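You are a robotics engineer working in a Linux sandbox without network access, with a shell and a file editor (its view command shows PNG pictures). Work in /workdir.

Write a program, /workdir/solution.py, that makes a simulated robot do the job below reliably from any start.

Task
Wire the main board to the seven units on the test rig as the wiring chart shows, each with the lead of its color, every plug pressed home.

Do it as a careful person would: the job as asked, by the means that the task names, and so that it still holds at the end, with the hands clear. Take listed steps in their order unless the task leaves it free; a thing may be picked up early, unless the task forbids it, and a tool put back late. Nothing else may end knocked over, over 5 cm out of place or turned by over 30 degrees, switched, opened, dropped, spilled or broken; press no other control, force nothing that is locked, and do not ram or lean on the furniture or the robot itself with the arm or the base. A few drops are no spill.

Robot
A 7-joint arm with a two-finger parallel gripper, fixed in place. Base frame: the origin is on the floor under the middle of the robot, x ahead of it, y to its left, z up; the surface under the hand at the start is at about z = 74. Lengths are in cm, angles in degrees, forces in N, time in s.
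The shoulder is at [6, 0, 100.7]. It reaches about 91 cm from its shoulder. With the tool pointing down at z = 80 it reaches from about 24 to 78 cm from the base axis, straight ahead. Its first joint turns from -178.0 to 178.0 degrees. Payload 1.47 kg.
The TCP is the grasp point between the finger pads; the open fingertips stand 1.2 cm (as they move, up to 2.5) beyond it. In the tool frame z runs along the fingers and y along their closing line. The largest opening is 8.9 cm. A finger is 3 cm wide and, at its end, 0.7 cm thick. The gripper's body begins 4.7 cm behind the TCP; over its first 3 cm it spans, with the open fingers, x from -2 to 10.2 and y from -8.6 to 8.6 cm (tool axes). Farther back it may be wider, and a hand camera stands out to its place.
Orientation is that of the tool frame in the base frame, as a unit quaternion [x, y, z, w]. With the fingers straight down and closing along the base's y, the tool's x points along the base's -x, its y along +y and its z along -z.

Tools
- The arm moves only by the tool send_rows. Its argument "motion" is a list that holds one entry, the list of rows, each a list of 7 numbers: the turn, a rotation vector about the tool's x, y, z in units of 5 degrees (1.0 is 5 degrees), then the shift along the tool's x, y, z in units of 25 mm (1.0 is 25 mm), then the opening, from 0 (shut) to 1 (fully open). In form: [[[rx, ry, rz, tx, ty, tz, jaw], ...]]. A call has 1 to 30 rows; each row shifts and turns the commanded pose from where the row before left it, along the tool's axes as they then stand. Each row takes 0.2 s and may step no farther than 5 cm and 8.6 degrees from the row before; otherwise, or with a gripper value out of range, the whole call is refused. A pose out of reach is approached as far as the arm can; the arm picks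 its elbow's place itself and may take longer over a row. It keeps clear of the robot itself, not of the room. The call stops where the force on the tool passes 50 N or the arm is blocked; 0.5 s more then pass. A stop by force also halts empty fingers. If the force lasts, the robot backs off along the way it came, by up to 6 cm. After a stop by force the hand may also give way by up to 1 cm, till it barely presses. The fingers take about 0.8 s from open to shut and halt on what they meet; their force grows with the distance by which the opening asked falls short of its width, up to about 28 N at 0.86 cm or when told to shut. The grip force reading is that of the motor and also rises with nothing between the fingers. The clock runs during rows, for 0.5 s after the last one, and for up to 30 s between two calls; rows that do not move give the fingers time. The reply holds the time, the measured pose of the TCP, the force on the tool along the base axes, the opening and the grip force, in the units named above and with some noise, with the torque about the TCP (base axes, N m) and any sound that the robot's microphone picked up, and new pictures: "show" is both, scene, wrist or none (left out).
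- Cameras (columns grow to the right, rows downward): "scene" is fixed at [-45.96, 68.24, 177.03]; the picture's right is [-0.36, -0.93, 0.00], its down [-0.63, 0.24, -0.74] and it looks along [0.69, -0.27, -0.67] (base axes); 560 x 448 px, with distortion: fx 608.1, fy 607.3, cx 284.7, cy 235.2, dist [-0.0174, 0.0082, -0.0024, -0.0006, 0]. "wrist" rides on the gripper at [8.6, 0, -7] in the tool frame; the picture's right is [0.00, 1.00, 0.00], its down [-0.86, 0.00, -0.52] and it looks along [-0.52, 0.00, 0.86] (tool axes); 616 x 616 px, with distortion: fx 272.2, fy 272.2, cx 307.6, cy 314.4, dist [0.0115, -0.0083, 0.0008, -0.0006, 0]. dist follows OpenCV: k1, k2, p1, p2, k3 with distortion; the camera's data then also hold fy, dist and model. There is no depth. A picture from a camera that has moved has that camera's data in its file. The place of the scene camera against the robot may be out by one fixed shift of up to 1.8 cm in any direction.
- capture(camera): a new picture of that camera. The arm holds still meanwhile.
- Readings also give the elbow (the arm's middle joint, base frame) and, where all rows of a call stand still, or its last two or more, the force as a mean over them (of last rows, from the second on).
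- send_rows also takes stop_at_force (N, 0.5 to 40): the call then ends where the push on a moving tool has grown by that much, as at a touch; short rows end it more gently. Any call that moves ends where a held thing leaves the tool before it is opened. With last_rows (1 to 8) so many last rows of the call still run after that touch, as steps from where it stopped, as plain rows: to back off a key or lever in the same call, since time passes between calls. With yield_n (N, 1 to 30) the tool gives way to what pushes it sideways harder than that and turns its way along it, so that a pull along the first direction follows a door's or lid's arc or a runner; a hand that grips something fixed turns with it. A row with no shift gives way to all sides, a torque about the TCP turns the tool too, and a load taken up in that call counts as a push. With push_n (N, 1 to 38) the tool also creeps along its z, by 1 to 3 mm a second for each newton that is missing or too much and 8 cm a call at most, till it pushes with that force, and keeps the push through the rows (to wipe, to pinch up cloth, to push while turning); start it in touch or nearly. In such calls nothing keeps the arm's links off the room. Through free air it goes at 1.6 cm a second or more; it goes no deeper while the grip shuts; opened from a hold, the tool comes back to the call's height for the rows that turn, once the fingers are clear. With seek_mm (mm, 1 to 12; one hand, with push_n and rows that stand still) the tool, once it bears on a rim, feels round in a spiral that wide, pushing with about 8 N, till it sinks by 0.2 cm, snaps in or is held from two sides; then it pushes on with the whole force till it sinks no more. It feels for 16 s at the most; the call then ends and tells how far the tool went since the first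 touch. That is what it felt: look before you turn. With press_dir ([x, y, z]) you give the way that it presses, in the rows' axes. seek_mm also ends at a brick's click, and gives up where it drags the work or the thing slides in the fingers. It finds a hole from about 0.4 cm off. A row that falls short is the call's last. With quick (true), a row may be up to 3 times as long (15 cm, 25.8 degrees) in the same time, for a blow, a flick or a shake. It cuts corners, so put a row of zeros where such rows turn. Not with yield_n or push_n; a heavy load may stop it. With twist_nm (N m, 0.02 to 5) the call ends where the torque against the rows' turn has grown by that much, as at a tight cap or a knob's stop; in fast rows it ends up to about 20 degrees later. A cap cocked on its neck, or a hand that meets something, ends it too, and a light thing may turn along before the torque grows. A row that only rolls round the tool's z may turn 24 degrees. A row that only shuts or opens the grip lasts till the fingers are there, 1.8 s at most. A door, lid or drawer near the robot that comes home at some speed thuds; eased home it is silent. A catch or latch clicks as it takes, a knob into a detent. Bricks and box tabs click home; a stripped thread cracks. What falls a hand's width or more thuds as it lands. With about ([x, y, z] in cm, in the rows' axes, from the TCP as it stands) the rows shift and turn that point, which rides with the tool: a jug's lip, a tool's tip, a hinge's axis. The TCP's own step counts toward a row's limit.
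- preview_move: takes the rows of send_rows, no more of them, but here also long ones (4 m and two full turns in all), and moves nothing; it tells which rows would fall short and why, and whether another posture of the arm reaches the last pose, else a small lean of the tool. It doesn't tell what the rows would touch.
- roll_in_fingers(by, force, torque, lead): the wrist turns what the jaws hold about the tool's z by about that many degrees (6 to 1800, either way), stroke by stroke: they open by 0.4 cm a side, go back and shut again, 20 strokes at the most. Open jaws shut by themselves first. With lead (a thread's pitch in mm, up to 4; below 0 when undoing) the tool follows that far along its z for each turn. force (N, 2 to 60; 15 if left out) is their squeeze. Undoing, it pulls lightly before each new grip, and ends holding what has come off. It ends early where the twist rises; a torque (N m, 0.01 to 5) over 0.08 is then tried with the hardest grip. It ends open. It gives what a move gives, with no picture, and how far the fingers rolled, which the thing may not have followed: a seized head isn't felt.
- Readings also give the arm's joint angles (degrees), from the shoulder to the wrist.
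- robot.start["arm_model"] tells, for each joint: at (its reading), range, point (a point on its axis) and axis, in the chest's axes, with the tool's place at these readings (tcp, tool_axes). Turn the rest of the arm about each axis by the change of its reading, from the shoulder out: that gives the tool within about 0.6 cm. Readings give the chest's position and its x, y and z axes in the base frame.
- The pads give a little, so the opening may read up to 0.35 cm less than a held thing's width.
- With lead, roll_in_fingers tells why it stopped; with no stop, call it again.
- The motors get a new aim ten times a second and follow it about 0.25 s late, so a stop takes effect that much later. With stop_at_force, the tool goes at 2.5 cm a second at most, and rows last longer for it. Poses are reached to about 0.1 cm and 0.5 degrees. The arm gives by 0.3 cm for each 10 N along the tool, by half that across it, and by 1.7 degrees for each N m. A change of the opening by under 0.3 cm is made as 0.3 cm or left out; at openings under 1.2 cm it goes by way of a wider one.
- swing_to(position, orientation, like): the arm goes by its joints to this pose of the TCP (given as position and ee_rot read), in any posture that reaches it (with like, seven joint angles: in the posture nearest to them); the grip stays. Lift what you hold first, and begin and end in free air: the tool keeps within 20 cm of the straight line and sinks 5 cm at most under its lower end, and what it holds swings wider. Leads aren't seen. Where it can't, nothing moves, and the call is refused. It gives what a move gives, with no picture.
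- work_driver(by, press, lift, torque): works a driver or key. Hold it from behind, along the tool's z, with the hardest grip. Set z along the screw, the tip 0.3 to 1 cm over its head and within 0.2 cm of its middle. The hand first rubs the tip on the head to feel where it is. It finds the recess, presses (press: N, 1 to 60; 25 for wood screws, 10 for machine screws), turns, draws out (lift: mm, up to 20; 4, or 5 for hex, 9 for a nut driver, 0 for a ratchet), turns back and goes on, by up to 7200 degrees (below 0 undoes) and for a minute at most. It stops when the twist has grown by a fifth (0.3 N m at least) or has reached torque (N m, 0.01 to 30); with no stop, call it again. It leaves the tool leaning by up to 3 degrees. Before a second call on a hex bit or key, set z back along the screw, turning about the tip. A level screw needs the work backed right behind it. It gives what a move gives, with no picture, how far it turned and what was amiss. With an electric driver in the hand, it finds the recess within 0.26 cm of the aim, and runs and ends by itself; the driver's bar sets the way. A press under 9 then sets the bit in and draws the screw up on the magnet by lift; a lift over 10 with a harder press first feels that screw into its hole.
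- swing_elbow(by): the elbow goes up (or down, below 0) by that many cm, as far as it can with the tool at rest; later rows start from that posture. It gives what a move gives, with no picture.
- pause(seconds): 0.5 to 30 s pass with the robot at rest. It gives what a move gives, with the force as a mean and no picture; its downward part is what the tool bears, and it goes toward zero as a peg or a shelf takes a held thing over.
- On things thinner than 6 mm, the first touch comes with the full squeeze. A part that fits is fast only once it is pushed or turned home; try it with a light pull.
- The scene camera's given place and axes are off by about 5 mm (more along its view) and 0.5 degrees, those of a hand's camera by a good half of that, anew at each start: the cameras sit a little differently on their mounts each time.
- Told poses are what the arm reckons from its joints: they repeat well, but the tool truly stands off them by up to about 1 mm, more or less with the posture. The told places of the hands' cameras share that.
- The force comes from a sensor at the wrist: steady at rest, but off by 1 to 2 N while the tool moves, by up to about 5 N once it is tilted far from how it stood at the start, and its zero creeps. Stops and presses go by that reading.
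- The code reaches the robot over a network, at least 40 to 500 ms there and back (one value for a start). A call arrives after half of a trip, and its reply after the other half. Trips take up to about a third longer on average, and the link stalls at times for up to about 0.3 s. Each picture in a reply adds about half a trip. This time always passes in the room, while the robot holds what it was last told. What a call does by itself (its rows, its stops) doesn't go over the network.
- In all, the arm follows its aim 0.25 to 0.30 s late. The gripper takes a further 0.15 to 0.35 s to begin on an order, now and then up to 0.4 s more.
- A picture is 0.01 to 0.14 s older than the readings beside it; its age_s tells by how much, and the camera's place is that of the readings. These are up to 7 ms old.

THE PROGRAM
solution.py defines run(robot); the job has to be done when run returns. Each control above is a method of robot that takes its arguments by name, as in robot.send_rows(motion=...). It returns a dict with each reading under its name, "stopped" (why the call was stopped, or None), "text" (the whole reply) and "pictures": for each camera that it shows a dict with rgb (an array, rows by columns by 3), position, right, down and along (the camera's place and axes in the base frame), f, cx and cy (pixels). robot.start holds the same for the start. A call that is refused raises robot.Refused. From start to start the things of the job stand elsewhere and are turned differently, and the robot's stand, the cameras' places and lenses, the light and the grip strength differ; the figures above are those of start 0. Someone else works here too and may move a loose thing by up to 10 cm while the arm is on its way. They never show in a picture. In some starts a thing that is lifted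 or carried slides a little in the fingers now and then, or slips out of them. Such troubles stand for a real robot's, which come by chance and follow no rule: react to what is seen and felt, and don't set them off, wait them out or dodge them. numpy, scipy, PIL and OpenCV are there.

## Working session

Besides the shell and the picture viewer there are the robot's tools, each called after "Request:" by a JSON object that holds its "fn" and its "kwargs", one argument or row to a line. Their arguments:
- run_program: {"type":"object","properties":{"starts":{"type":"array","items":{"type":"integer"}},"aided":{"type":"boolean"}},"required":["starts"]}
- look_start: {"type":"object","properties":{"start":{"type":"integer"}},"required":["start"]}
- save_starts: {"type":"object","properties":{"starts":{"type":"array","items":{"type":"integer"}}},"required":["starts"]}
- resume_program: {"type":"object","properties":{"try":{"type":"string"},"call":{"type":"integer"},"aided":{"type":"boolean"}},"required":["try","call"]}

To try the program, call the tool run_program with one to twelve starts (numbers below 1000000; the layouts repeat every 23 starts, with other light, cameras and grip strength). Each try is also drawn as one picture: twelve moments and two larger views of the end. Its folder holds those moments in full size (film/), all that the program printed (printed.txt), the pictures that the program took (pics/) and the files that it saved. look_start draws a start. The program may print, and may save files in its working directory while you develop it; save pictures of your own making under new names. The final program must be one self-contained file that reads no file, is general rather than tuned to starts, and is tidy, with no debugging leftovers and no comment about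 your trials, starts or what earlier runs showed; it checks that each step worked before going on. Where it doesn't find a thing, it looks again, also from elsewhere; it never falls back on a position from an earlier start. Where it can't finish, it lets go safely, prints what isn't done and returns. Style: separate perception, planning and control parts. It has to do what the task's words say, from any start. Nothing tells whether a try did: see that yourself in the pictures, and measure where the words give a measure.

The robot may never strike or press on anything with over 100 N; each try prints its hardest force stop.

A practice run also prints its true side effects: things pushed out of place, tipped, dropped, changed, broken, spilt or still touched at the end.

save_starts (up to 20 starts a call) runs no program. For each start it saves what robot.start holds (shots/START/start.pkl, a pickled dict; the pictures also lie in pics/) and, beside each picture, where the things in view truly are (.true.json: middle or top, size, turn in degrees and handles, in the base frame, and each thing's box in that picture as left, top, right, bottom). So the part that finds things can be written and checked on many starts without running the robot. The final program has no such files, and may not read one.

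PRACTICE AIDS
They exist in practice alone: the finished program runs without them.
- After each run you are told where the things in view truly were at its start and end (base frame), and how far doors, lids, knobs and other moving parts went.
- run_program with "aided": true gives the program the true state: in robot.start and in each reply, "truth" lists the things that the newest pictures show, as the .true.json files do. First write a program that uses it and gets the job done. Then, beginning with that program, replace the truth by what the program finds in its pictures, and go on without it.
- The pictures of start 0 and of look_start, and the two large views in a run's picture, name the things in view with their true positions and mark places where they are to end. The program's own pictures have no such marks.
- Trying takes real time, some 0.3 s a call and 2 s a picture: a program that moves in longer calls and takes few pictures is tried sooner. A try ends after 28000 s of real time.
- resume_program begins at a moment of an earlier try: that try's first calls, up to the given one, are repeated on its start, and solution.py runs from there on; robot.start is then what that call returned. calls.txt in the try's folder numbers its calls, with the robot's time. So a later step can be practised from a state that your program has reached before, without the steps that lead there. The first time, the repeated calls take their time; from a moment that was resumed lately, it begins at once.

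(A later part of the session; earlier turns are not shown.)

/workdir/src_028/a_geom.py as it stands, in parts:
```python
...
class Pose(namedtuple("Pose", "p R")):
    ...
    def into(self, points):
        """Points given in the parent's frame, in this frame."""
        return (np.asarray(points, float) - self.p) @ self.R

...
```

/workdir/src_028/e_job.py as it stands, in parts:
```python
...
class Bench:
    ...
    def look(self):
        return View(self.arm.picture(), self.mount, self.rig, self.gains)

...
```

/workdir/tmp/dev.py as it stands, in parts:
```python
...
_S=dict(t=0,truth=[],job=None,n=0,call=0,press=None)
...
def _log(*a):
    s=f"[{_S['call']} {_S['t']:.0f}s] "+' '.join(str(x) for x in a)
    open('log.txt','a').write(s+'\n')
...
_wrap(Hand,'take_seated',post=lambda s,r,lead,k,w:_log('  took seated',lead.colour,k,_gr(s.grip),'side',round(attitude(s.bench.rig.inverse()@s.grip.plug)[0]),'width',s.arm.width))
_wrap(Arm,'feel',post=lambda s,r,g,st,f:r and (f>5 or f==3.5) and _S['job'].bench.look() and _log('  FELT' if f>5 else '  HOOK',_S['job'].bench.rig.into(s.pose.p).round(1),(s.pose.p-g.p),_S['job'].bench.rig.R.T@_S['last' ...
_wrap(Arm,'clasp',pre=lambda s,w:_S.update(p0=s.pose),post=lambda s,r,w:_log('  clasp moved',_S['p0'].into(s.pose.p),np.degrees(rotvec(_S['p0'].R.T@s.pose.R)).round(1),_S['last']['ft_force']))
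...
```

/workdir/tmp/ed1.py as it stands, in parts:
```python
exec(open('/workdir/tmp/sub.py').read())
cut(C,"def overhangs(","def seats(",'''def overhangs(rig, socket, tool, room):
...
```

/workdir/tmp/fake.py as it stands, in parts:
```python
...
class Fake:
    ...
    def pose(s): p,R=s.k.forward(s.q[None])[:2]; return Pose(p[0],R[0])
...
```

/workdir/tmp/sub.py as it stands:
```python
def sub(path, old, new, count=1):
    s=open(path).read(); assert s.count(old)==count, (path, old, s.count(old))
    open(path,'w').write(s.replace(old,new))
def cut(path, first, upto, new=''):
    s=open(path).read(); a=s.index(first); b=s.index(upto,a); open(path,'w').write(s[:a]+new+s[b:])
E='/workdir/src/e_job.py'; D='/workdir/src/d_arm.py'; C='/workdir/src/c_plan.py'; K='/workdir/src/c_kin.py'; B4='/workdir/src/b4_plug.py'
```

```bash
cd /workdir; cat src/e_job.py
```

```text
# ---------------------------------------------------------------- control: the job

# Places on the bench, in the rig's frame, over which loose leads are looked for.
SIDES, STRIP = ((-36, 6), (36, 6)), (0, -10)
SEARCH_SPOTS = SIDES + (STRIP, (-48, -8), (48, -8), (-44, 24), (44, 24))
# How a hand that has caught on a cord tries to get free: a heading in the rig's frame to step to, and a roll.
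ESCAPES = ((-90, 0), (180, 0), (0, 35), (0, 0), (-90, -70), (180, 0), (-90, 35))
MOST_STEPS = 16
SWAY_TIME = 3.0     # seconds for a hanging lead to come to rest

Sighting = namedtuple("Sighting", "pose crowded")


class Record:
    """What is known of one lead."""

    def __init__(self):
        self.buried = 0.0       # how much of its cord lies under others
        self.steps = 0          # steps in all
        self.begin()

    def begin(self):
        """Starts afresh when one of its plugs has gone in or come out."""
        self.plugs = []         # sightings of its free plugs
        self.handled = None     # where the plug that was held last has been laid down
        self.tries = 0          # steps since then
        self.laid = 0           # how many of these laid it down anew
        self.stuck = 0          # setbacks in a row


class Bench:
    """Looks at the bench and keeps what is known of it."""

    def __init__(self, arm, room):
        self.arm, self.room = arm, room
        self.rig, self.mount, self.gains, self.leads = None, None, 1.0, []
        self.seated = {}        # socket: the pose of the plug in it
        self.doubts = set()     # sockets whose plugs may have come loose
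        self.pops = 0           # how many of the pops that were heard are accounted for
        self.records = {colour: Record() for colour in (*HUES, "white")}

    def look(self):
        return View(self.arm.picture(), self.mount, self.rig, self.gains)

    def view(self, target, distance, side=90, tilt=-10, rolls=(0,)):
        """A picture of a place in the rig's frame, from about the direction asked for."""
        facing = heading(self.rig.R[:, 0]) + side
        self.arm.reach_any([gaze(self.rig.out(target), distance + back, facing + aside, tilt + lean, above=15, roll=roll)]
                           for back in (0, 5) for aside in (0, 25, -25) for lean in (0, -12, 12) for roll in rolls)
        return self.look()

    def find_rig(self, views):
        """Finds the rig and the chart roughly, in these views or else in new ones."""
        for bearing in (0, 40, -40, None):
            self.rig, score = max([(locate_board(view)) for view in views] + [(None, 0)], key=lambda item: item[1])
            if score > 0.3:
                break
            if bearing is None:
                raise Setback("the main board was not found")
            self.arm.reach_any([[gaze(above(45 * level(bearing), 0), 48, bearing, -10)]])
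            views = [View(self.arm.picture(camera)) for camera in ("wrist", "scene")]
        furnish(self.room, self.rig)
        chart, score = max((locate_chart(view, self.rig) for view in views), key=lambda item: item[1])
        if score > 0.65:
            put_chart(self.room, chart, 3.0)
        else:
            self.room.put("chart", self.rig.at([0, 14, 0]).turned([1, 0, 0], 60), [-32, 0, -12], [32, 34, 0])

    def survey(self, views, aside):
        """Measures the rig and the camera's mount, and reads the chart; `aside` shifts the viewpoints."""
        self.find_rig(views)
        top = self.view([aside, 3, 3.7], 24, tilt=-12 + aside)
        self.rig, score = align_row(top, self.rig)
        if score < 0.4:
            raise Setback("the board's sockets were not found")
        front = self.view([aside, 22, 13], 36 - abs(aside) / 2, tilt=-35)
        sides = [self.view([0, 3, 3.7], 22, side + 3 * aside, 25) for side in (0, -90)]
        self.rig, self.mount, slots, agreeing = calibrate([top] + sides, self.rig)
        if agreeing < 3:
            raise Setback("the views of the sockets disagree")
        furnish(self.room, self.rig)
        front.camera, self.gains = front.told @ self.mount, colour_gains([top] + sides, self.rig)
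        chart, score = locate_chart(front, self.rig)
        wiring, sureness = read_chart(front, chart, top, self.rig)
        if score < 0.55 or sureness < 0.2:
            raise Setback("the chart could not be read")
        put_chart(self.room, chart, 0.3)
        self.leads = [Lead(colour, FLAT_BODY if slots[board] + slots[COUNT + place] > 0 else ROUND_BODY, board, COUNT + place)
                      for board, (colour, place) in enumerate(wiring)]

    def in_the_open(self, place, view):
        """Whether a place is on the bench, off the rig, and not hidden from this view."""
        along, away, _ = self.rig.into(place)
        sight = place + np.linspace(0, 1, 40)[:, None] * (view.camera.p - place)
        return abs(along) < 64 and -26 < away < 42 and self.room.box_gap(sight).min() > 0

    def ends(self, lead):
        """The sockets in which the lead's plugs are seated."""
        return [socket for socket in (lead.board, lead.unit) if socket in self.seated]

    def loose(self, but=None):
        return [lead for lead in self.leads if not self.ends(lead) and lead is not but]

    def scan(self, spot):
        """Updates what is known of the loose leads round a place on the bench.

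        A plug that doesn't show is kept in mind if it is far off, or if its lead's other plug lies unmoved."""
        view = self.view([*spot, 0], 39, tilt=-18)
        for lead in self.loose():
            record, others = self.records[lead.colour], self.loose(but=lead)
            seen = lying_plugs(view, lead, self.in_the_open)
            gaps = [min((np.linalg.norm(plug.pose.p - pose.p) for pose in seen), default=np.inf) for plug in record.plugs]
            unseen = [plug for plug, gap in zip(record.plugs, gaps)
                      if gap > 11 and (min(gaps) < 1 or np.linalg.norm(self.rig.into(plug.pose.p)[:2] - spot) > 22)]
            record.plugs = ([Sighting(pose, crowded(view, pose, others)) for pose in seen] + unseen)[:2]
            if len(seen) == 2:
                record.buried = buried_length(view, lead, seen, others)

    def search(self, lead):
        """Looks for a loose lead anew: where it was last seen, all over the bench, and on the rig."""
        record = self.records[lead.colour]
        last = [self.rig.into(plug.pose.p)[:2] for plug in record.plugs]
        spots = sorted(SEARCH_SPOTS, key=lambda spot: np.linalg.norm(np.mean(last, axis=0) - spot) if last else spot != STRIP)
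        record.plugs, record.buried = [], 0.0
        for count, spot in enumerate(dict.fromkeys([spots[0], STRIP] + spots)):
            with contextlib.suppress(Setback):
                self.scan(spot)
            if len(record.plugs) >= (2 if count < 3 else 1):
                return
        for along in (0, -14, 14):
            with contextlib.suppress(Setback):
                plug = self.inspect(lead, self.rig.out([along, 4, 3]), heading(-self.rig.R[:, 1]), lambda point: True)
                if plug is not None:
                    return record.plugs.append(Sighting(plug, False))
        raise Setback(f"the {lead.colour} lead was not found")

    def inspect(self, lead, place, side, allowed):
        """The exact pose of the lead's plug near a place, from two close views; None if there is none."""
        def possible(point, view):
            return allowed(point) and (on_rig(self.rig, point) or self.in_the_open(point, view))

        for _ in range(3):
            way = self.arm.reach_any(stereo_ways(place, side))
            views = [self.look()]
            self.arm.move(way[1:])
            views.append(self.look())
            found = standing_plugs(views, lead, possible)
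            if not found:
                side += 50
            elif np.linalg.norm(found[0].p - place) < 8:
                return found[0]
            else:
                place = found[0].p
        return None

    def loose_plug(self, lead, seen):
        """The exact pose of a loose lead's plug that was seen from afar; it may have been moved since."""
        side = heading(seen.R[:, 2]) + 30 * (self.records[lead.colour].tries % 3)
        plug = self.inspect(lead, seen.p, side, lambda point: np.linalg.norm(point - seen.p) < 12)
        if plug is None:
            raise Setback(f"the {lead.colour} plug is not where it was")
        return plug

    def free_plug(self, lead, socket):
        """The exact pose of the free plug of a lead that is seated in this socket; None if it isn't found."""
        record, anchor = self.records[lead.colour], self.seated[socket]
        along = self.rig.into(anchor.p)[0]
        outward = np.sign(anchor.R[:, 0] @ self.rig.R[:, 0] + 0.3 * np.sign(along + 1))
        spots = [(along - 14 * outward, -13, 1), (along + 12 * outward, -13, 1), (along - 9, 3, 3), (along + 9, 3, 3)]
        for place in [plug.pose.p for plug in record.plugs[:1]] + list(self.rig.out(spots)):
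            with contextlib.suppress(Setback):
                plug = self.inspect(lead, place, heading(place - anchor.p) + 40 * (record.tries % 3),
                                    lambda point: 2.5 < np.linalg.norm(point - anchor.p) < 32)
                if plug is not None:
                    record.plugs = [Sighting(plug, False)]
                    return plug
        record.plugs = []
        return None

    def clutter(self, lead, free):
        """The room in detail round a free plug: with other leads' loose plugs and, if it stands on end, its cord's arch."""
        room = in_detail(self.room, self.rig)
        for socket in self.ends(lead) if dip_of(free) > 53 else ():
            room.put("arch", Pose(free.p, axes(UP, self.seated[socket].p - free.p)), [7, -4, 0], [14, 4, 10])
        for other in self.loose(but=lead):
            for index, plug in enumerate(self.records[other.colour].plugs):
                put_plug(room, (other.colour, index), other, plug.pose)
        return room

    def tail(self, lead, plug):
        """Where a loose lead's other plug is."""
        others = [other.pose.p for other in self.records[lead.colour].plugs if np.linalg.norm(other.pose.p - plug.p) > 11]
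        return others[0] if others else plug.out([0, 0, -28])

    def enter(self, lead, socket, plug):
        self.seated[socket] = plug
        put_plug(self.room, socket, lead, plug)
        if len(self.ends(lead)) == 2:
            put_arch(self.arm.planner.arches, self.rig, lead)
        self.records[lead.colour].begin()

    def refine(self, seat, plug):
        """A held plug that is home shows how far the rig's frame is off along the fingers' closing line."""
        self.rig = self.rig.moved(0.6 * np.clip(seat.into(plug.out(PIN_TIP))[1], -0.4, 0.4) * seat.R[:, 1])
        furnish(self.room, self.rig)

    def strike(self, lead, socket):
        del self.seated[socket], self.room.boxes[socket]
        self.records[lead.colour].begin()

    def strain(self, place):
        """A cord has been pulled at near this place, which may have levered the board's plugs there up."""
        self.doubts |= {socket for socket in range(COUNT) if abs(self.rig.into(place)[0] - SOCKETS[socket, 0]) < 6}

    def unexplained_pops(self):
        return self.arm.sounds.count("pop") - self.pops

    def check(self):
        """Looks at the seated plugs and strikes off those that have come out.

        One that shows poorly is in doubt, and so are the least clear ones if more were heard to pop than are missing."""
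        views = []
        for along, distance, tilt in ((-12, 26, -12), (0, 26, -12), (12, 26, -12), (8, 27, -42), (-8, 27, -42)):
            with contextlib.suppress(Setback):
                views.append(self.view([along, 3.5, 4], distance, tilt=tilt, rolls=(0, 90, -90)))
        if len(views) < 2:
            raise Setback("the plugs could not be checked")
        mouths = [(index, slot) for view in views for index, _, slot in spot_mouths(view, self.rig, 0.2)]
        scores = sorted(((presence(views, lead, socket, self.seated[socket], mouths), socket, lead)
                         for lead in self.leads for socket in self.ends(lead)), key=lambda item: item[0])
        for rank, (score, socket, lead) in enumerate(scores):
            if score < -1.5:
                self.strike(lead, socket)
            elif score < (0.45 if rank < self.unexplained_pops() else -0.2):
                self.doubts.add(socket)
        self.pops += self.unexplained_pops()


class Hand:
    """Takes, carries, plugs in and lets go of one plug at a time."""

    def __init__(self, arm, bench):
        self.arm, self.bench = arm, bench
        self.grip = None        # while a plug is in the fingers
        self.trail = []         # the tool's poses since it took the plug off the bench

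    def plans(self, lead, plug, manner, ways_for):
        """Grips on a plug, each with a whole tool path that the arm can follow, the safest first."""
        candidates = grips(lead, plug, manner, self.bench.clutter(lead, plug))[:10]
        for reserve, grip in itertools.product((1.5, 0.4), candidates):
            tool = grip.plug @ grip.hold
            if not len(self.arm.planner.starts(self.arm.q, [tool.moved(8 * UP), tool], reserve)):
                continue
            for way in itertools.islice(ways_for(grip), 5):
                path = [tool.moved(8 * UP), tool] + tool_path(grip, way)
                if len(self.arm.planner.starts(self.arm.q, [raised(tool)] + path, reserve)):
                    yield grip, path, reserve

    def take(self, lead, plug, manner, ways_for):
        """Takes a free plug in a grip and posture that suit one of the ways; tells whether there are any."""
        for grip, path, reserve in itertools.islice(self.plans(lead, plug, manner, ways_for), 4):
            self.arm.opening = grip.opening
            if self.arm.reach(path, reserve):
                self.grasp(lead, grip)
                return True
        return False

    def grasp(self, lead, grip):
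        """Closes in on a free plug, following it if it has shifted, and shuts the fingers on it."""
        def followed():
            seen = follow_plug(self.bench.look(), lead, grip.plug, grip.width)
            if on_rig(self.bench.rig, grip.plug.p):
                return grip
            if seen is None:
                raise Setback(f"the {lead.colour} plug is not where it was")
            return grip._replace(plug=seen)

        self.arm.move([(grip.plug @ grip.hold).moved(2.4 * UP)], step=2.0)
        grip = followed()
        if self.arm.feel(grip.plug @ grip.hold, 0.5, 8):
            raise Setback(f"something is in the way of the {lead.colour} plug")
        grip = followed()
        offset = (grip.plug @ grip.hold).inverse() @ self.arm.pose
        if np.linalg.norm(offset.p) > 0.2 or angle_between(offset.R, np.eye(3)) > 6:
            self.arm.move([grip.plug @ grip.hold])
        self.arm.jaws(0)
        self.confirm(lead, grip, 0.22)
< truncated lines 290-301 >
...grip.width)
                return self.confirm(lead, grip, 0.7)
        raise Setback(f"the arm finds no grip on the seated {lead.colour} plug")

    def confirm(self, lead, grip, tolerance):
        """Makes sure that the fingers have shut on the plug as meant."""
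        if not -0.17 < self.arm.width - grip.width < tolerance:
            raise Setback(f"the fingers did not close squarely on the {lead.colour} plug")
        self.grip = squared(grip, self.arm.pose)

    def carry(self, ways):
        """Takes the held plug along a way that the arm can follow, to just over its end, and returns that end."""
        ways = list(ways)
        for reserve, way in itertools.product((0.0, -1.5), ways):
            path = tool_path(self.grip, way)
            if self.arm.can_follow(path, reserve):
                poses = subdivide(self.arm.pose, path[:len(way) - 1], 2.2, 7.0)
                hanging = max((count for count, pose in enumerate(poses, 1)
                               if (pose @ self.grip.hold.inverse()).p[2] > BENCH_Z + HANG_HEIGHT - 0.5), default=0)
                try:
                    if hanging:
                        self.arm.move(poses[:hanging])
                        self.arm.wait(SWAY_TIME)
                    self.arm.move(poses[hanging:])
                finally:
                    if self.trail:
                        self.trail += poses[:np.argmin([apart(pose, self.arm.pose) for pose in poses]) + 1]
                if not self.holding():
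                    raise Setback("the plug slipped from the fingers")
                return way[-1]
        raise Setback("the arm finds no way on with the plug")

    def holding(self):
        return self.grip is not None and self.arm.width > self.grip.width - 0.25

    def peck(self, seat, tool):
        """Tries the held plug's pin on the socket till it sinks in; tells whether it snapped home."""
        tip, clear = self.grip.hold.into(PIN_TIP), UP * (self.arm.pose.p[2] - tool.p[2])
        rocks = rocking(seat, self.grip, self.bench.room)
        for offset in pecks():
            aim = tool.moved(seat.R[:, :2] @ offset)
            self.arm.move([self.arm.pose.moved(UP * (aim.p + clear - self.arm.pose.p)), aim.moved(clear)])
            heard = len(self.arm.sounds)
            sunk = self.arm.press(tip, aim.out(tip), seat.R[:, 0], rocks)
            if "snap" in self.arm.sounds[heard:]:
                return True
            if self.arm.pose.out(tip)[2] < aim.out(tip)[2] - 0.22 or not self.holding():
                raise Setback("the plug has given way in the fingers")
            if sunk > 0.3:
                return False
        raise Setback("the plug did not go into its socket")

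    def insert(self, seat):
        """Puts the held plug into its socket, till it is heard to snap home.

        One that is in but not home is drawn out again, and its pin sweeps away any cord that lies under it."""
        arm, tool, room = self.arm, pressing_pose(seat, self.grip), in_detail(self.bench.room, self.bench.rig)
        over = tool.moved(UP * (PIN_LENGTH + 1.0))
        for again in (False, True, True):
            if again:
                arm.move([arm.pose.moved(UP * (over.p - arm.pose.p)), over], step=0.4)
            else:
                arm.move([*winding(seat, self.grip, room, np.linspace(8.0, 2.0, 21)), over], step=2.5)
            arm.feel(tool.moved(UP * 0.3), 0.16, 3)
            touch = max(arm.pose.p[2] - tool.p[2], PIN_LENGTH - 0.1)
            arm.move([tool.moved(UP * (touch + 0.3))])
            if again:
                arm.move([*winding(seat, self.grip, room, touch + np.r_[np.full(9, 0.22), np.linspace(0.5, 1.5, 8)]),
                          tool.moved(UP * (touch + 0.3))], step=1.0)
            if self.peck(seat, tool):
                return
        raise Setback("the plug did not go home")

    def press_again(self, lead, socket):
        """Feels for a plug in its socket and pushes it home; one that isn't there is struck off."""
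        try:
            self.take_seated(lead, socket, lambda grip: [[grip.plug]])
        except Setback:
            if self.arm.width < lead.body[0]:
                self.bench.strike(lead, socket)
            raise
        seat = self.grip.plug
        self.arm.press(self.grip.hold.into(PIN_TIP), seat.out(PIN_TIP) - 0.2 * UP, seat.R[:, 0], (), aligned=True)
        self.let_go()

    def let_go(self):
        """Leaves a plug that stands upright."""
        self.arm.jaws(self.arm.width + 0.8)
        self.grip, self.trail = None, []
        self.draw_back()
        self.arm.rise()

    def among_cords(self):
        tool = self.arm.pose
        return bool(self.bench.seated) and on_rig(self.bench.rig, tool.p) and tool.p[2] < BENCH_Z + 14 and tool.R[2, 2] < -0.6

    def draw_back(self, height=CORD_HEIGHT):
        """Draws the hand out from among the cords. Where it catches on one, it eases off and steps aside."""
        arm = self.arm
        arm.move([arm.pose.at([0, 0, -4])], step=1.5)
        lowest = arm.pose
        for count, (side, roll) in enumerate(ESCAPES):
            if not arm.feel(withdrawal(arm.pose, height)[0], 0.3, 3.5):
                break
            if count:
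                self.bench.strain(lowest.p)
            aside = self.bench.rig.R @ level(side)
            arm.move([arm.pose.at([0, 0, np.clip(arm.pose.p[2] - lowest.p[2], 0.5, 3)])], step=1.0)
            if arm.feel(arm.pose.moved(4 * aside).turned(UP, roll), 0.3, 3.5):
                arm.move([arm.pose.moved(-0.8 * aside)])

    def set_down(self, tool):
        """Lowers the held plug onto the bench, lets go and lifts the hand."""
        self.arm.feel(tool, 0.5, 4)
        self.arm.jaws(self.arm.width + 1.6)
        self.grip, self.trail = None, []
        self.arm.move([self.arm.pose.moved(3 * UP), raised(self.arm.pose.moved(3 * UP))], step=3.0)

    def recover(self):
        """After a setback: a held plug goes back where it came from, and the hand goes up."""
        with contextlib.suppress(Setback):
            if self.holding() and self.trail:
                if len(self.trail) > 1:
                    self.arm.move([self.arm.pose.moved(2 * UP)], step=1.0)
                    if self.among_cords():
                        self.draw_back(min(CORD_HEIGHT, self.trail[-1].p[2] - BENCH_Z))
                    self.arm.move(self.trail[:0:-1])
                return self.set_down(self.trail[0])
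        with contextlib.suppress(Setback):
            if self.holding() and self.arm.pose.p[2] > BENCH_Z + 10:
                self.arm.feel(Pose(above(self.arm.pose.p, 3), self.arm.pose.R), 0.5, 4)
        with contextlib.suppress(Setback):
            if self.arm.opening < self.arm.width:
                self.arm.jaws(max(self.arm.width + 1.0, 2.4))
            self.grip, self.trail = None, []
            self.arm.move([self.arm.pose.moved(1.5 * UP)], step=1.0)
            if self.among_cords():
                self.draw_back()
            self.arm.rise()


class Job:
    """Surveys the rig and connects the leads one by one."""

    def __init__(self, robot):
        self.start_views = [View(picture) for picture in robot.start["pictures"].values()]
        self.room = Room()
        self.arm = Arm(robot, self.room)
        self.bench = Bench(self.arm, self.room)
        self.hand = Hand(self.arm, self.bench)

    def plug_in(self, lead, socket, ways_for):
        grip = self.hand.grip
        if grip.width > 1.5 and self.arm.width > grip.width + 0.08:
            raise Setback(f"the flat {lead.colour} plug sits askew in the fingers")
        seat = self.hand.carry(ways_for(grip))
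        self.hand.insert(seat)
        self.bench.refine(seat, self.arm.pose @ grip.hold.inverse())
        self.bench.enter(lead, socket, seat)
        self.hand.let_go()

    def lay_down(self, lead, ways_for):
        """Lays the held plug down in front of the rig, from where it is easy to take."""
        record, end = self.bench.records[lead.colour], self.hand.carry(ways_for(self.hand.grip))
        self.hand.set_down(end @ self.hand.grip.hold)
        record.plugs, record.handled, record.laid = [Sighting(end, False)], end.p, record.laid + 1

    def connect_board(self, lead):
        """Plugs a loose lead into the board, or lays it out first where neither plug can go there directly."""
        bench, record = self.bench, self.bench.records[lead.colour]
        if record.tries or not record.plugs:
            bench.search(lead)

        def lifted(grip):
            return hoist(bench.rig, grip.plug, bench.tail(lead, grip.plug))

        def to_board(grip):
            return ways_to_board(bench.rig, lead, grip, lifted(grip), self.room, record.laid < 2)

        def to_bench(grip):
            return ways_to_bench(bench.rig, lead, grip, lifted(grip))

        def drawback(plug):
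            """A cord keeps a curl behind the plug that it has hung from, so that plug should not become its tail."""
            return -plug.R[:, 2] @ plug.p if record.handled is None else np.linalg.norm(plug.p - record.handled)

        rounds = (record.tries - bool(record.laid)) // 2
        plugs = sorted(record.plugs, key=lambda plug: (plug.crowded, (-1) ** rounds * drawback(plug.pose)))
        options = [(plug, to_plug_in(plug.pose, record.stuck), to_board) for plug in plugs
                   if (plug.crowded and not record.laid) == (record.stuck % 3 == 2)]
        options += [(plug, to_carry(plug.crowded), to_bench) for plug in plugs]
        for plug, manner, ways_for in options:
            if any(self.hand.plans(lead, plug.pose, manner, ways_for)):
                if self.hand.take(lead, bench.loose_plug(lead, plug.pose), manner, ways_for):
                    return self.plug_in(lead, lead.board, to_board) if ways_for is to_board else self.lay_down(lead, to_bench)
        raise Setback(f"no plug of the {lead.colour} lead can be taken")

    def connect_other_end(self, lead, anchor):
        """Takes a half-connected lead's free plug to its socket, or else to a better place, or else starts over."""
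        bench, record = self.bench, self.bench.records[lead.colour]
        socket = lead.board + lead.unit - anchor

        def across(grip):
            return ways_across(bench.rig, lead, grip, anchor, socket, self.room, record.laid < 3)

        def aside(grip):
            return ways_aside(bench.rig, lead, grip, anchor)

        plug = bench.free_plug(lead, anchor) if record.tries % 10 < 9 else None
        if plug is not None:
            if record.stuck % 3 < 2 and self.hand.take(lead, plug, to_plug_in(plug, record.stuck), across):
                return self.plug_in(lead, socket, across)
            if self.hand.take(lead, plug, to_carry(record.tries % 2), aside):
                return self.lay_down(lead, aside)
        if record.stuck < 2 and record.tries < 9:
            raise Setback(f"the free {lead.colour} plug cannot be taken")
        self.start_over(lead, anchor)

    def start_over(self, lead, socket):
        """Pulls a half-connected lead out again and lays it out in front of the rig."""
        def to_bench(grip):
            return ways_to_bench(self.bench.rig, lead, grip, hoist(self.bench.rig, grip.plug, grip.plug.p))

        self.hand.take_seated(lead, socket, to_bench)
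        self.bench.strike(lead, socket)
        self.bench.pops += 1
        self.lay_down(lead, to_bench)

    def next_lead(self):
        """A half-connected lead comes first. The hand needs free sockets on the outer side of a flat plug, so the
        middle of the board's row goes next, then the flat plugs toward one end and toward the other, then the rest."""
        bench = self.bench

        def order(lead):
            record, offset = bench.records[lead.colour], lead.board - COUNT // 2
            in_front = any(abs(bench.rig.into(plug.pose.p)[0]) < 17 for plug in record.plugs)
            hindered = record.buried > 0.25 or all(plug.crowded for plug in record.plugs)
            early = lead.body is FLAT_BODY or not offset
            return (not bench.ends(lead), record.tries // 6, not early, early and offset < 0,
                    abs(offset) if early else 0 if in_front else 1 + abs(offset) + 0.8 * hindered)

        return min((lead for lead in self.unfinished() if bench.records[lead.colour].steps < MOST_STEPS),
                   key=order, default=None)

    def unfinished(self):
        return [lead for lead in self.bench.leads if len(self.bench.ends(lead)) < 2]

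    @contextlib.contextmanager
    def attempt(self, subject):
        """Runs a step; after a setback the hand lets go safely."""
        try:
            yield
        except (Setback, np.linalg.LinAlgError) as setback:
            print(f"{subject}: {setback}")
            self.hand.recover()

    def secure(self, look):
        """Checks the seated plugs, if asked to `look`, and pushes those that are in doubt home again.

        Tells whether they were all seen to be in."""
        bench, seen = self.bench, False
        with self.attempt("check"):
            if look:
                bench.check()
                seen = True
        doubts, bench.doubts = bench.doubts.intersection(bench.seated), set()
        for lead in bench.leads:
            for socket in doubts.intersection(bench.ends(lead)):
                with self.attempt(f"{lead.colour} lead"):
                    self.hand.press_again(lead, socket)
        return seen and not doubts

    def connect_all(self):
        bench, stale = self.bench, set(SIDES)
        while (lead := self.next_lead()) is not None:
            record, ends = bench.records[lead.colour], bench.ends(lead)
            if stale and not ends:
                with self.attempt("bench"):
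                    bench.scan(stale.pop())
                continue
            places = [bench.rig.into(plug.pose.p)[0] for plug in record.plugs] if not ends else []
            stale |= {side for side in SIDES if any(abs(along - side[0]) < 18 for along in places)}
            laid = record.laid
            with self.attempt(f"{lead.colour} lead"):
                self.connect_other_end(lead, ends[0]) if ends else self.connect_board(lead)
            record.steps += 1
            if ends == bench.ends(lead):
                record.tries += 1
                record.stuck = record.stuck + 1 if record.laid == laid else 0
            self.secure(look=bench.unexplained_pops() > 0)

    def work(self):
        for aside in (0, 5, -5, 9):
            with self.attempt("rig"):
                self.bench.survey(self.start_views if aside in (0, 5) else [], aside)
                break
        else:
            return print("Not done: no lead is connected.")
        for _ in range(3):
            self.connect_all()
            if self.secure(look=True) and self.next_lead() is None:
                break
        for lead in self.unfinished():
            print(f"Not done: the {lead.colour} lead from J{lead.board + 1}.")


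def run(robot):
    Job(robot).work()
```

```bash
cd /workdir; cat src/d_arm.py; cat tmp/ev.py
```

```text
# ---------------------------------------------------------------- control: the arm


class Setback(Exception):
    """A step did not go as planned; the caller looks again and retries."""


class Arm:
    """Sends moves to the robot and keeps its latest readings."""

    FULL_OPENING = 8.9
    # Pushes in N: a pin that has not begun to sink has missed; a plug is home; no push is harder.
    TRIAL_PUSH, HOME_PUSH, HARDEST_PUSH = 16.0, 20.0, 30.0

    def __init__(self, robot, room):
        self.robot = robot
        self.planner = Planner(Kinematics(robot.start), room)
        self.opening = robot.start["width"]
        self.sounds = ""
        self.note(robot.start)

    def note(self, reply):
        self.pose = Pose(np.array(reply["position"], float), Rotation.from_quat(reply["ee_rot"]).as_matrix())
        self.q = np.array(reply["joint angles"], float)
        self.width = reply["width"]
        self.sounds += str(reply.get("heard") or "")
        return reply

    def motion(self, steps):
        """The rows for steps that are each given in the tool's frame."""
        jaw = float(np.clip(self.opening / self.FULL_OPENING, 0, 1))
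        return [[[*(np.degrees(rotvec(step.R)) / 5).tolist(), *(step.p / 2.5).tolist(), jaw] for step in steps]]

    def steps(self, poses):
        return [first.inverse() @ second for first, second in zip([self.pose] + poses, poses)]

    def send(self, steps, **options):
        """Runs one call; returns its reply. Only a touch that was asked for may end it early."""
        reply = self.note(self.robot.send_rows(motion=self.motion(steps), **options))
        if reply["stopped"] and not options:
            raise Setback(f"the arm was stopped: {reply['stopped']}")
        return reply

    def move(self, waypoints, step=4.5):
        """Goes through the waypoints in straight lines."""
        poses = subdivide(self.pose, waypoints, step, 8.0)
        for first in range(0, len(poses), 30):
            part = poses[first:first + 30]
            reply = self.send(self.steps(part))
            if apart(self.pose, part[-1]) > (0.3 if "out of reach" in reply["text"] else 2.5):
                raise Setback("the arm fell short of its aim")

    def feel(self, goal, step, force):
        """Goes slowly toward a pose till the tool touches something; tells whether it did."""
        poses = subdivide(self.pose, [goal], step, 4.0)
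        return any(self.send(self.steps(poses[first:first + 30]), stop_at_force=force)["stopped"]
                   for first in range(0, len(poses), 30))

    def can_follow(self, waypoints, reserve=0.0):
        """Whether the arm gets along the waypoints as it stands, by the planner's and by the robot's own reckoning."""
        return (self.planner.follow(self.q[None], self.pose, waypoints)[0] >= reserve
                and "would fall short" not in self.robot.preview_move(motion=self.motion(self.steps(waypoints[:30])))["text"])

    def nudge(self, shift, rock=0.0):
        """Shifts the commanded pose, which differs from the true one under load, and turns it about the tool's y.

        Returns the force felt then."""
        reply = self.send([Pose(self.pose.R.T @ shift, turn([0, 1, 0], rock))] + [STILL] * 3)
        return np.array(reply.get("mean force", reply["ft_force"]), float)

    def wait(self, seconds):
        self.note(self.robot.pause(seconds=seconds))

    def jaws(self, opening):
        self.opening = opening
        self.send([STILL] * 2)

    def clasp(self, width):
        """Shuts the fingers little by little on something that is fixed, while the hand gives way to it."""
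        rest = self.nudge(np.zeros(3))
        for self.opening in (*np.arange(self.width - 0.35, width - 0.7, -0.35), 0):
            reply = self.send([STILL] * 4, yield_n=3)
            if reply["stopped"] or np.linalg.norm(reply["ft_force"] - rest) > 15:
                raise Setback("something is in the way of the fingers")

    def picture(self, camera="wrist"):
        reply = self.robot.capture(camera=camera)
        self.sounds += str(reply.get("heard") or "")
        return reply["pictures"][camera]

    def press(self, tip, aim, toward, rocks, aligned=False):
        """Pushes a held plug's pin (`tip`, in the tool frame) down toward `aim`, step by step, and eases off again.

        Sideways forces are given way to, except along `toward` until the pin is in, since the plug could buckle in
        the fingers that way. A plug that sticks is turned by the `rocks`. A pin that may miss its socket, not being
        known to be `aligned`, is not pushed hard till it sinks. Returns how far it sank after the first touch."""
        start, commanded, force = self.pose.p, np.zeros(3), np.zeros(3)
        rest, heard, touch, sunk, rocks = self.nudge(np.zeros(3)), len(self.sounds), None, 0.0, list(rocks)
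        while commanded[2] > -4 and self.pose.out(tip)[2] > aim[2] - 0.6:
            home = "snap" in self.sounds[heard:]
            if force[2] >= (self.HOME_PUSH if home else self.HARDEST_PUSH if aligned or sunk > 0.07 else self.TRIAL_PUSH):
                break
            rock = rocks.pop(0) if rocks and force[2] > self.HOME_PUSH else 0.0
            step = 0.02 * force * [1, 1, 0] - (self.pose.R @ (turn([0, 1, 0], rock) @ tip - tip) if rock else 0.25 * UP)
            if sunk < 0.3 and not home:
                step -= toward * (toward @ (0.02 * force + 0.8 * (self.pose.out(tip) - aim)))
            commanded += step
            force = self.nudge(step, rock) - rest
            if touch is None and force[2] > 2.5:
                touch = self.pose.out(tip)[2]
            sunk = 0.0 if touch is None else touch - self.pose.out(tip)[2]
        self.nudge(self.pose.p - start - commanded)
        return sunk

    def rise(self):
        """Goes up to the height for travel; a stretched arm draws in on the way."""
        top, inward = raised(self.pose), -6 * unit(self.pose.p * [1, 1, 0])
        if top.p[2] > self.pose.p[2] + 1:
            self.move([top if self.planner.follow(self.q[None], self.pose, [top])[0] > -2 else top.moved(inward)])

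    def swing(self, posture):
        position, R = self.planner.kinematics.forward(posture[None])[:2]
        reply = self.note(self.robot.swing_to(position=position[0].tolist(), like=posture.tolist(),
                                              orientation=Rotation.from_matrix(R[0]).as_quat().tolist()))
        if reply["stopped"]:
            raise Setback(f"the arm was stopped: {reply['stopped']}")

    def reach(self, way, reserve=0.5):
        """Brings the tool to a way's first pose, in a posture that suits the rest; tells whether there is one."""
        turning, onward = angle_between(way[0].R, self.pose.R), way[1:] + [raised(way[-1])]
        near = np.linalg.norm(way[0].p - self.pose.p) < 16 and turning < 70
        lead_in = [way[0]] if near else [raised(self.pose), raised(way[0]), way[0]]
        if turning < 110 and self.planner.spares_cords(self.pose, lead_in) and self.can_follow(lead_in + onward, 2.0):
            self.move(lead_in)
            return True
        for posture in self.planner.starts(self.q, [raised(way[0]), way[0]] + onward, reserve)[:4]:
            self.rise()
            try:
                stops = self.planner.swings(self.q, posture)
                for stop in stops:
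                    self.swing(stop)
            except self.robot.Refused:
                continue
            if stops and self.can_follow([way[0]] + onward):
                self.move([way[0]])
                return True
        return False

    def reach_any(self, ways):
        """Goes to the start of the first of these ways that is clear and that the arm can follow, and returns it."""
        for way in ways:
            if min(room.hand_gap(pose, 3.0) for pose in way for room in (self.planner.room, self.planner.arches)) > 2:
                if self.reach(way):
                    return way
        raise Setback("the arm finds no pose from which to look")
import re,sys,glob
for run in sys.argv[1:]:
    out=[];cur='';np_=0;last=None;rock=''
    for l in open(f'/workdir/runs/{run}/log.txt'):
        if not l.startswith('[') or '] ' not in l: continue
        n=l[1:].split()[0]; t=l.split('] ',1)[1].strip(); e=None
        if t.startswith('== '):
            _,k,c=t.split()
            if k.startswith('connect'): cur=c[:2]+('A' if 'board' in k else 'B'); np_=0; side=''; rock=''
            else: e={'lay_down':'lay','start_over':'OVER','press_again':'AGAIN'}[k]
        elif t.startswith('grasped'): lean=t.split()[2]
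        elif t.startswith('carried'): side=f'{lean}/{(int(t.split()[2])+180)%360-180}'
        elif t.startswith('press'): np_+=1; rock='r'*t.count('r-4')
        elif t.startswith('HOME'): out.append(f'{cur}:{side}'+(f'x{np_}' if np_>1 else '')+rock)
        elif t.startswith('IN'): e=f'IN({side},x{np_})'
        elif t.startswith('SETBACK'): e='!'+re.sub(r'.*(not found|squarely|in the way|left the tool|not where|no way on|not go|slipped|limit at \d+|short|no grip|no pose|can be taken|cannot be taken).*',r'\1',t).replace(' ','_')[:20]
        elif t.startswith('>') and ('heard pop' in t or 'thud' in t): e=re.search(r'heard ([a-z, ]+) F',t)[1].replace(' ','').upper()
        elif t.startswith('HOOK'): e='HOOK'
        elif t.startswith('no grip'): e='nogrip'
        elif t.startswith('SHORT'): e='SHORT'
        elif t.startswith('preview'): e='pv'
        elif t.startswith('took'): e='P'+t.split()[3]; cur=''
        elif 'NONE' in t: e='none'
        if e and (cur,e)!=last: out.append(f'{n}.{cur}{e}')
        if e: last=(cur,e)
    print(run[4:],' '.join(out))
```

```bash
cd /workdir; python - <<'E'
exec(open('/workdir/tmp/sub.py').read())
sub('/workdir/tmp/dev.py',"""r and (f>5 or f==3.5) and _S['job'].bench.look() and _log('  FELT' if f>5 else '  HOOK',_S['job'].bench.rig.into(s.pose.p).round(1),(s.pose.p-g.p),_S['job'].bench.rig.R.T@_S['last']['ft_force']))""",
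"""r and (f>5 or f==3.5) and (_log('  FELT' if f>5 else '  HOOK',_S['job'].bench.rig.into(s.pose.p).round(1),(s.pose.p-g.p),_S['job'].bench.rig.R.T@_S['last']['ft_force']),_S['job'].bench.look()))""")
E
python tmp/ev.py $(ls runs | grep ^028); echo; python tmp/ev.py $(ls runs | grep ^027)
```

```text
start70 yeA:62/-180 yeB:53/-90r
start71 129.yeA!SETBACK_peck_the_plu yeA:53/0
start72 yeA:62/0 yeB:53/-90 whA:56/0x5 whB:55/-180 grA:68/0 grB:55/-180 puA:68/-180x4 puB:58/-90 reA:68/-180 reB:56/-90x3 blA:68/-180
start73 yeA:50/0 yeB:53/-90 whA:68/0x2r whB:53/-180r grA:68/0rr grB:58/-180 284.puATHUD 284.puA!left_the_tool puA:53/-180 puB:59/-90 reA:68/-180r reB:54/-90x3 blA:68/-180x2r blB:53/-90r orA:68/0 orB:55/-90r 646.orBAGAIN 657.P0 670.AGAIN 681.P4
start74 yeA:62/0
start76 yeA:56/0x2 yeB:56/-90 whA:62/0x2 whB:60/-180 grA:68/0 244.grB!left_the_tool grB:55/-180x2 puA:68/-180r puB:58/-90 432.reA!SETBACK_peck_the_plu reA:53/-180x2 647.reB!SETBACK_peck_the_plu 670.reB!left_the_tool 698.reBnogrip
start77 yeA:68/-180
start78 yeA:68/-180 yeB:50/-90
start79 yeA:68/-180 70.yeB!left_the_tool 103.yeBlay 104.yeB!left_the_tool yeB:55/-90r whA:50/0x2 whB:55/-180 grA:68/0 grB:57/-180 puA:68/-180r puB:58/-90r reA:68/-180r reB:55/-60r blA:68/-180 blB:51/-90
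start80 yeA:68/0
start92 yeA:68/-180 yeB:50/-90 whA:68/0 whB:55/-180 grA:68/0 grB:59/-180 puA:68/-180x3 puB:56/-90 reA:68/-180 396.reBpv reB:62/-90x2rrrr 470.blA!no_way_on blA:53/-180 blB:51/-90 orA:62/0 orB:55/-90r 649.orBAGAIN 661.P4 678.AGAIN 687.P6
start98 yeA:68/-180

start35 whA:68/0x2r whB:59/-180 grA:68/0x2r grB:56/-180 209.puA!SETBACK_connect_boar puA:59/-180 puB:60/-90 yeA:68/-60r yeB:61/-90 reA:68/-180 reB:54/-90 blA:62/-180 blB:51/-90r 544.blBHOOK 564.orA!no_way_on orA:53/-30 orB:54/-90 649.orBHOOK
start36 whA:68/0x2 whB:53/-180r grA:68/0 grB:56/-180 puA:68/-180 puB:58/-90 yeA:62/-60x3 yeB:62/-90 reA:68/-180 reB:55/-60 blA:68/-180 blB:50/-90 orA:68/0 orB:62/-90
start37 whA:68/0x5 whB:54/-180 grA:68/0 grB:56/-180 puA:56/-180 251.puB!SETBACK_connect_othe 260.puBnogrip 269.puBlay 280.puBnogrip 289.puBlay puB:68/0 yeA:56/-60 yeB:59/-90 reA:68/-180 reB:64/-90 blA:68/-180 blB:51/-90 orA:68/0 orB:56/-90r
start38 whA:62/0 whB:54/-180x2r grA:68/0 grB:56/-180 puA:68/-180 puB:53/-90 yeA:62/-60 yeB:64/-90 reA:56/-180 reB:61/-90 blA:68/-180 blB:50/-90 orA:56/0 orB:68/-90
start39 whA:69/0x2 whB:55/-180 grA:68/0 grB:56/-180r puA:68/-180 puB:59/-90 yeA:62/-120 yeB:64/-90 reA:68/-180 reB:54/-90 blA:68/-180 blB:49/-90 orA:68/0 orB:63/-90
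start40 33.whA!SETBACK_connect_boar 73.whAlay whA:56/0x5 whB:60/-90 grA:67/0 grB:56/-180 296.puAlay puA:68/-180 354.puBnogrip 363.puBlay 374.puBnogrip 383.puBlay puB:65/0 yeA:56/-60 yeB:55/-90 reA:68/-180x2r reB:62/-90 blA:68/-180 blB:54/-90r orA:68/0 1007.orB!not_go orB:48/-90r
start41 whA:56/0 whB:60/-180 grA:68/0 grB:57/-180 puA:68/-180 puB:51/-90x3 yeA:62/-120 yeB:64/-90r 344.yeBHOOK reA:68/-180 reB:50/-90 blA:68/-180 blB:48/-120 529.orA!no_way_on orA:53/0 orB:56/-90rrrr
start42 whA:62/0 whB:57/-180 grA:68/0 grB:57/-180x2r 194.puA!SETBACK_connect_boar puA:53/-180 puB:58/-90 yeA:62/-90r yeB:59/-90 364.yeBHOOK reA:56/-150 426.reB!squarely reB:60/-60rr blA:68/-180 blB:54/-90rr orA:68/0 orB:47/-90
start43 whA:68/0x2 whB:56/-180x3 grA:68/0 grB:56/-180r puA:68/-180 puB:59/-90 yeA:62/-120 yeB:62/-90 reA:68/-180 reB:52/-90 blA:68/-180 489.blB!in_the_way blB:51/-90 orA:68/0 orB:55/-90
start44 whA:62/0 whB:55/-180 grA:68/0 grB:57/-180r puA:68/-180 puB:58/-90 yeA:62/-120 yeB:62/-90r reA:68/-180 reB:52/-90 blA:68/-180 blB:51/-90 orA:68/0 546.orB!not_where orB:54/-90r
start45 35.whAlay whA:56/0 whB:52/-180 grA:68/0x3r grB:61/-180 237.puAlay puA:68/-180 301.puB!SETBACK_connect_othe 310.puBnogrip 316.puBlay 327.puBnogrip 336.puBlay puB:65/0x2r yeA:50/-60 yeB:59/-90 reA:68/-180 reB:55/-90r blA:68/-180x12rr blB:55/-90r orA:68/0 orB:64/-90x2
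start69 whA:68/0x5r whB:58/-180 grA:68/0 grB:55/-180 puA:68/-180r puB:54/-90x3 yeA:62/-120x2rr yeB:59/-90 406.yeBHOOK reA:68/-180 473.reBpv reB:52/-90 blA:68/-180 blB:50/-90 orA:62/0 orB:61/-90x3rrrr 735.whBnone 794.whB!cannot_be_taken 810.whBnone 849.whB!cannot_be_taken 869.whBnone
```

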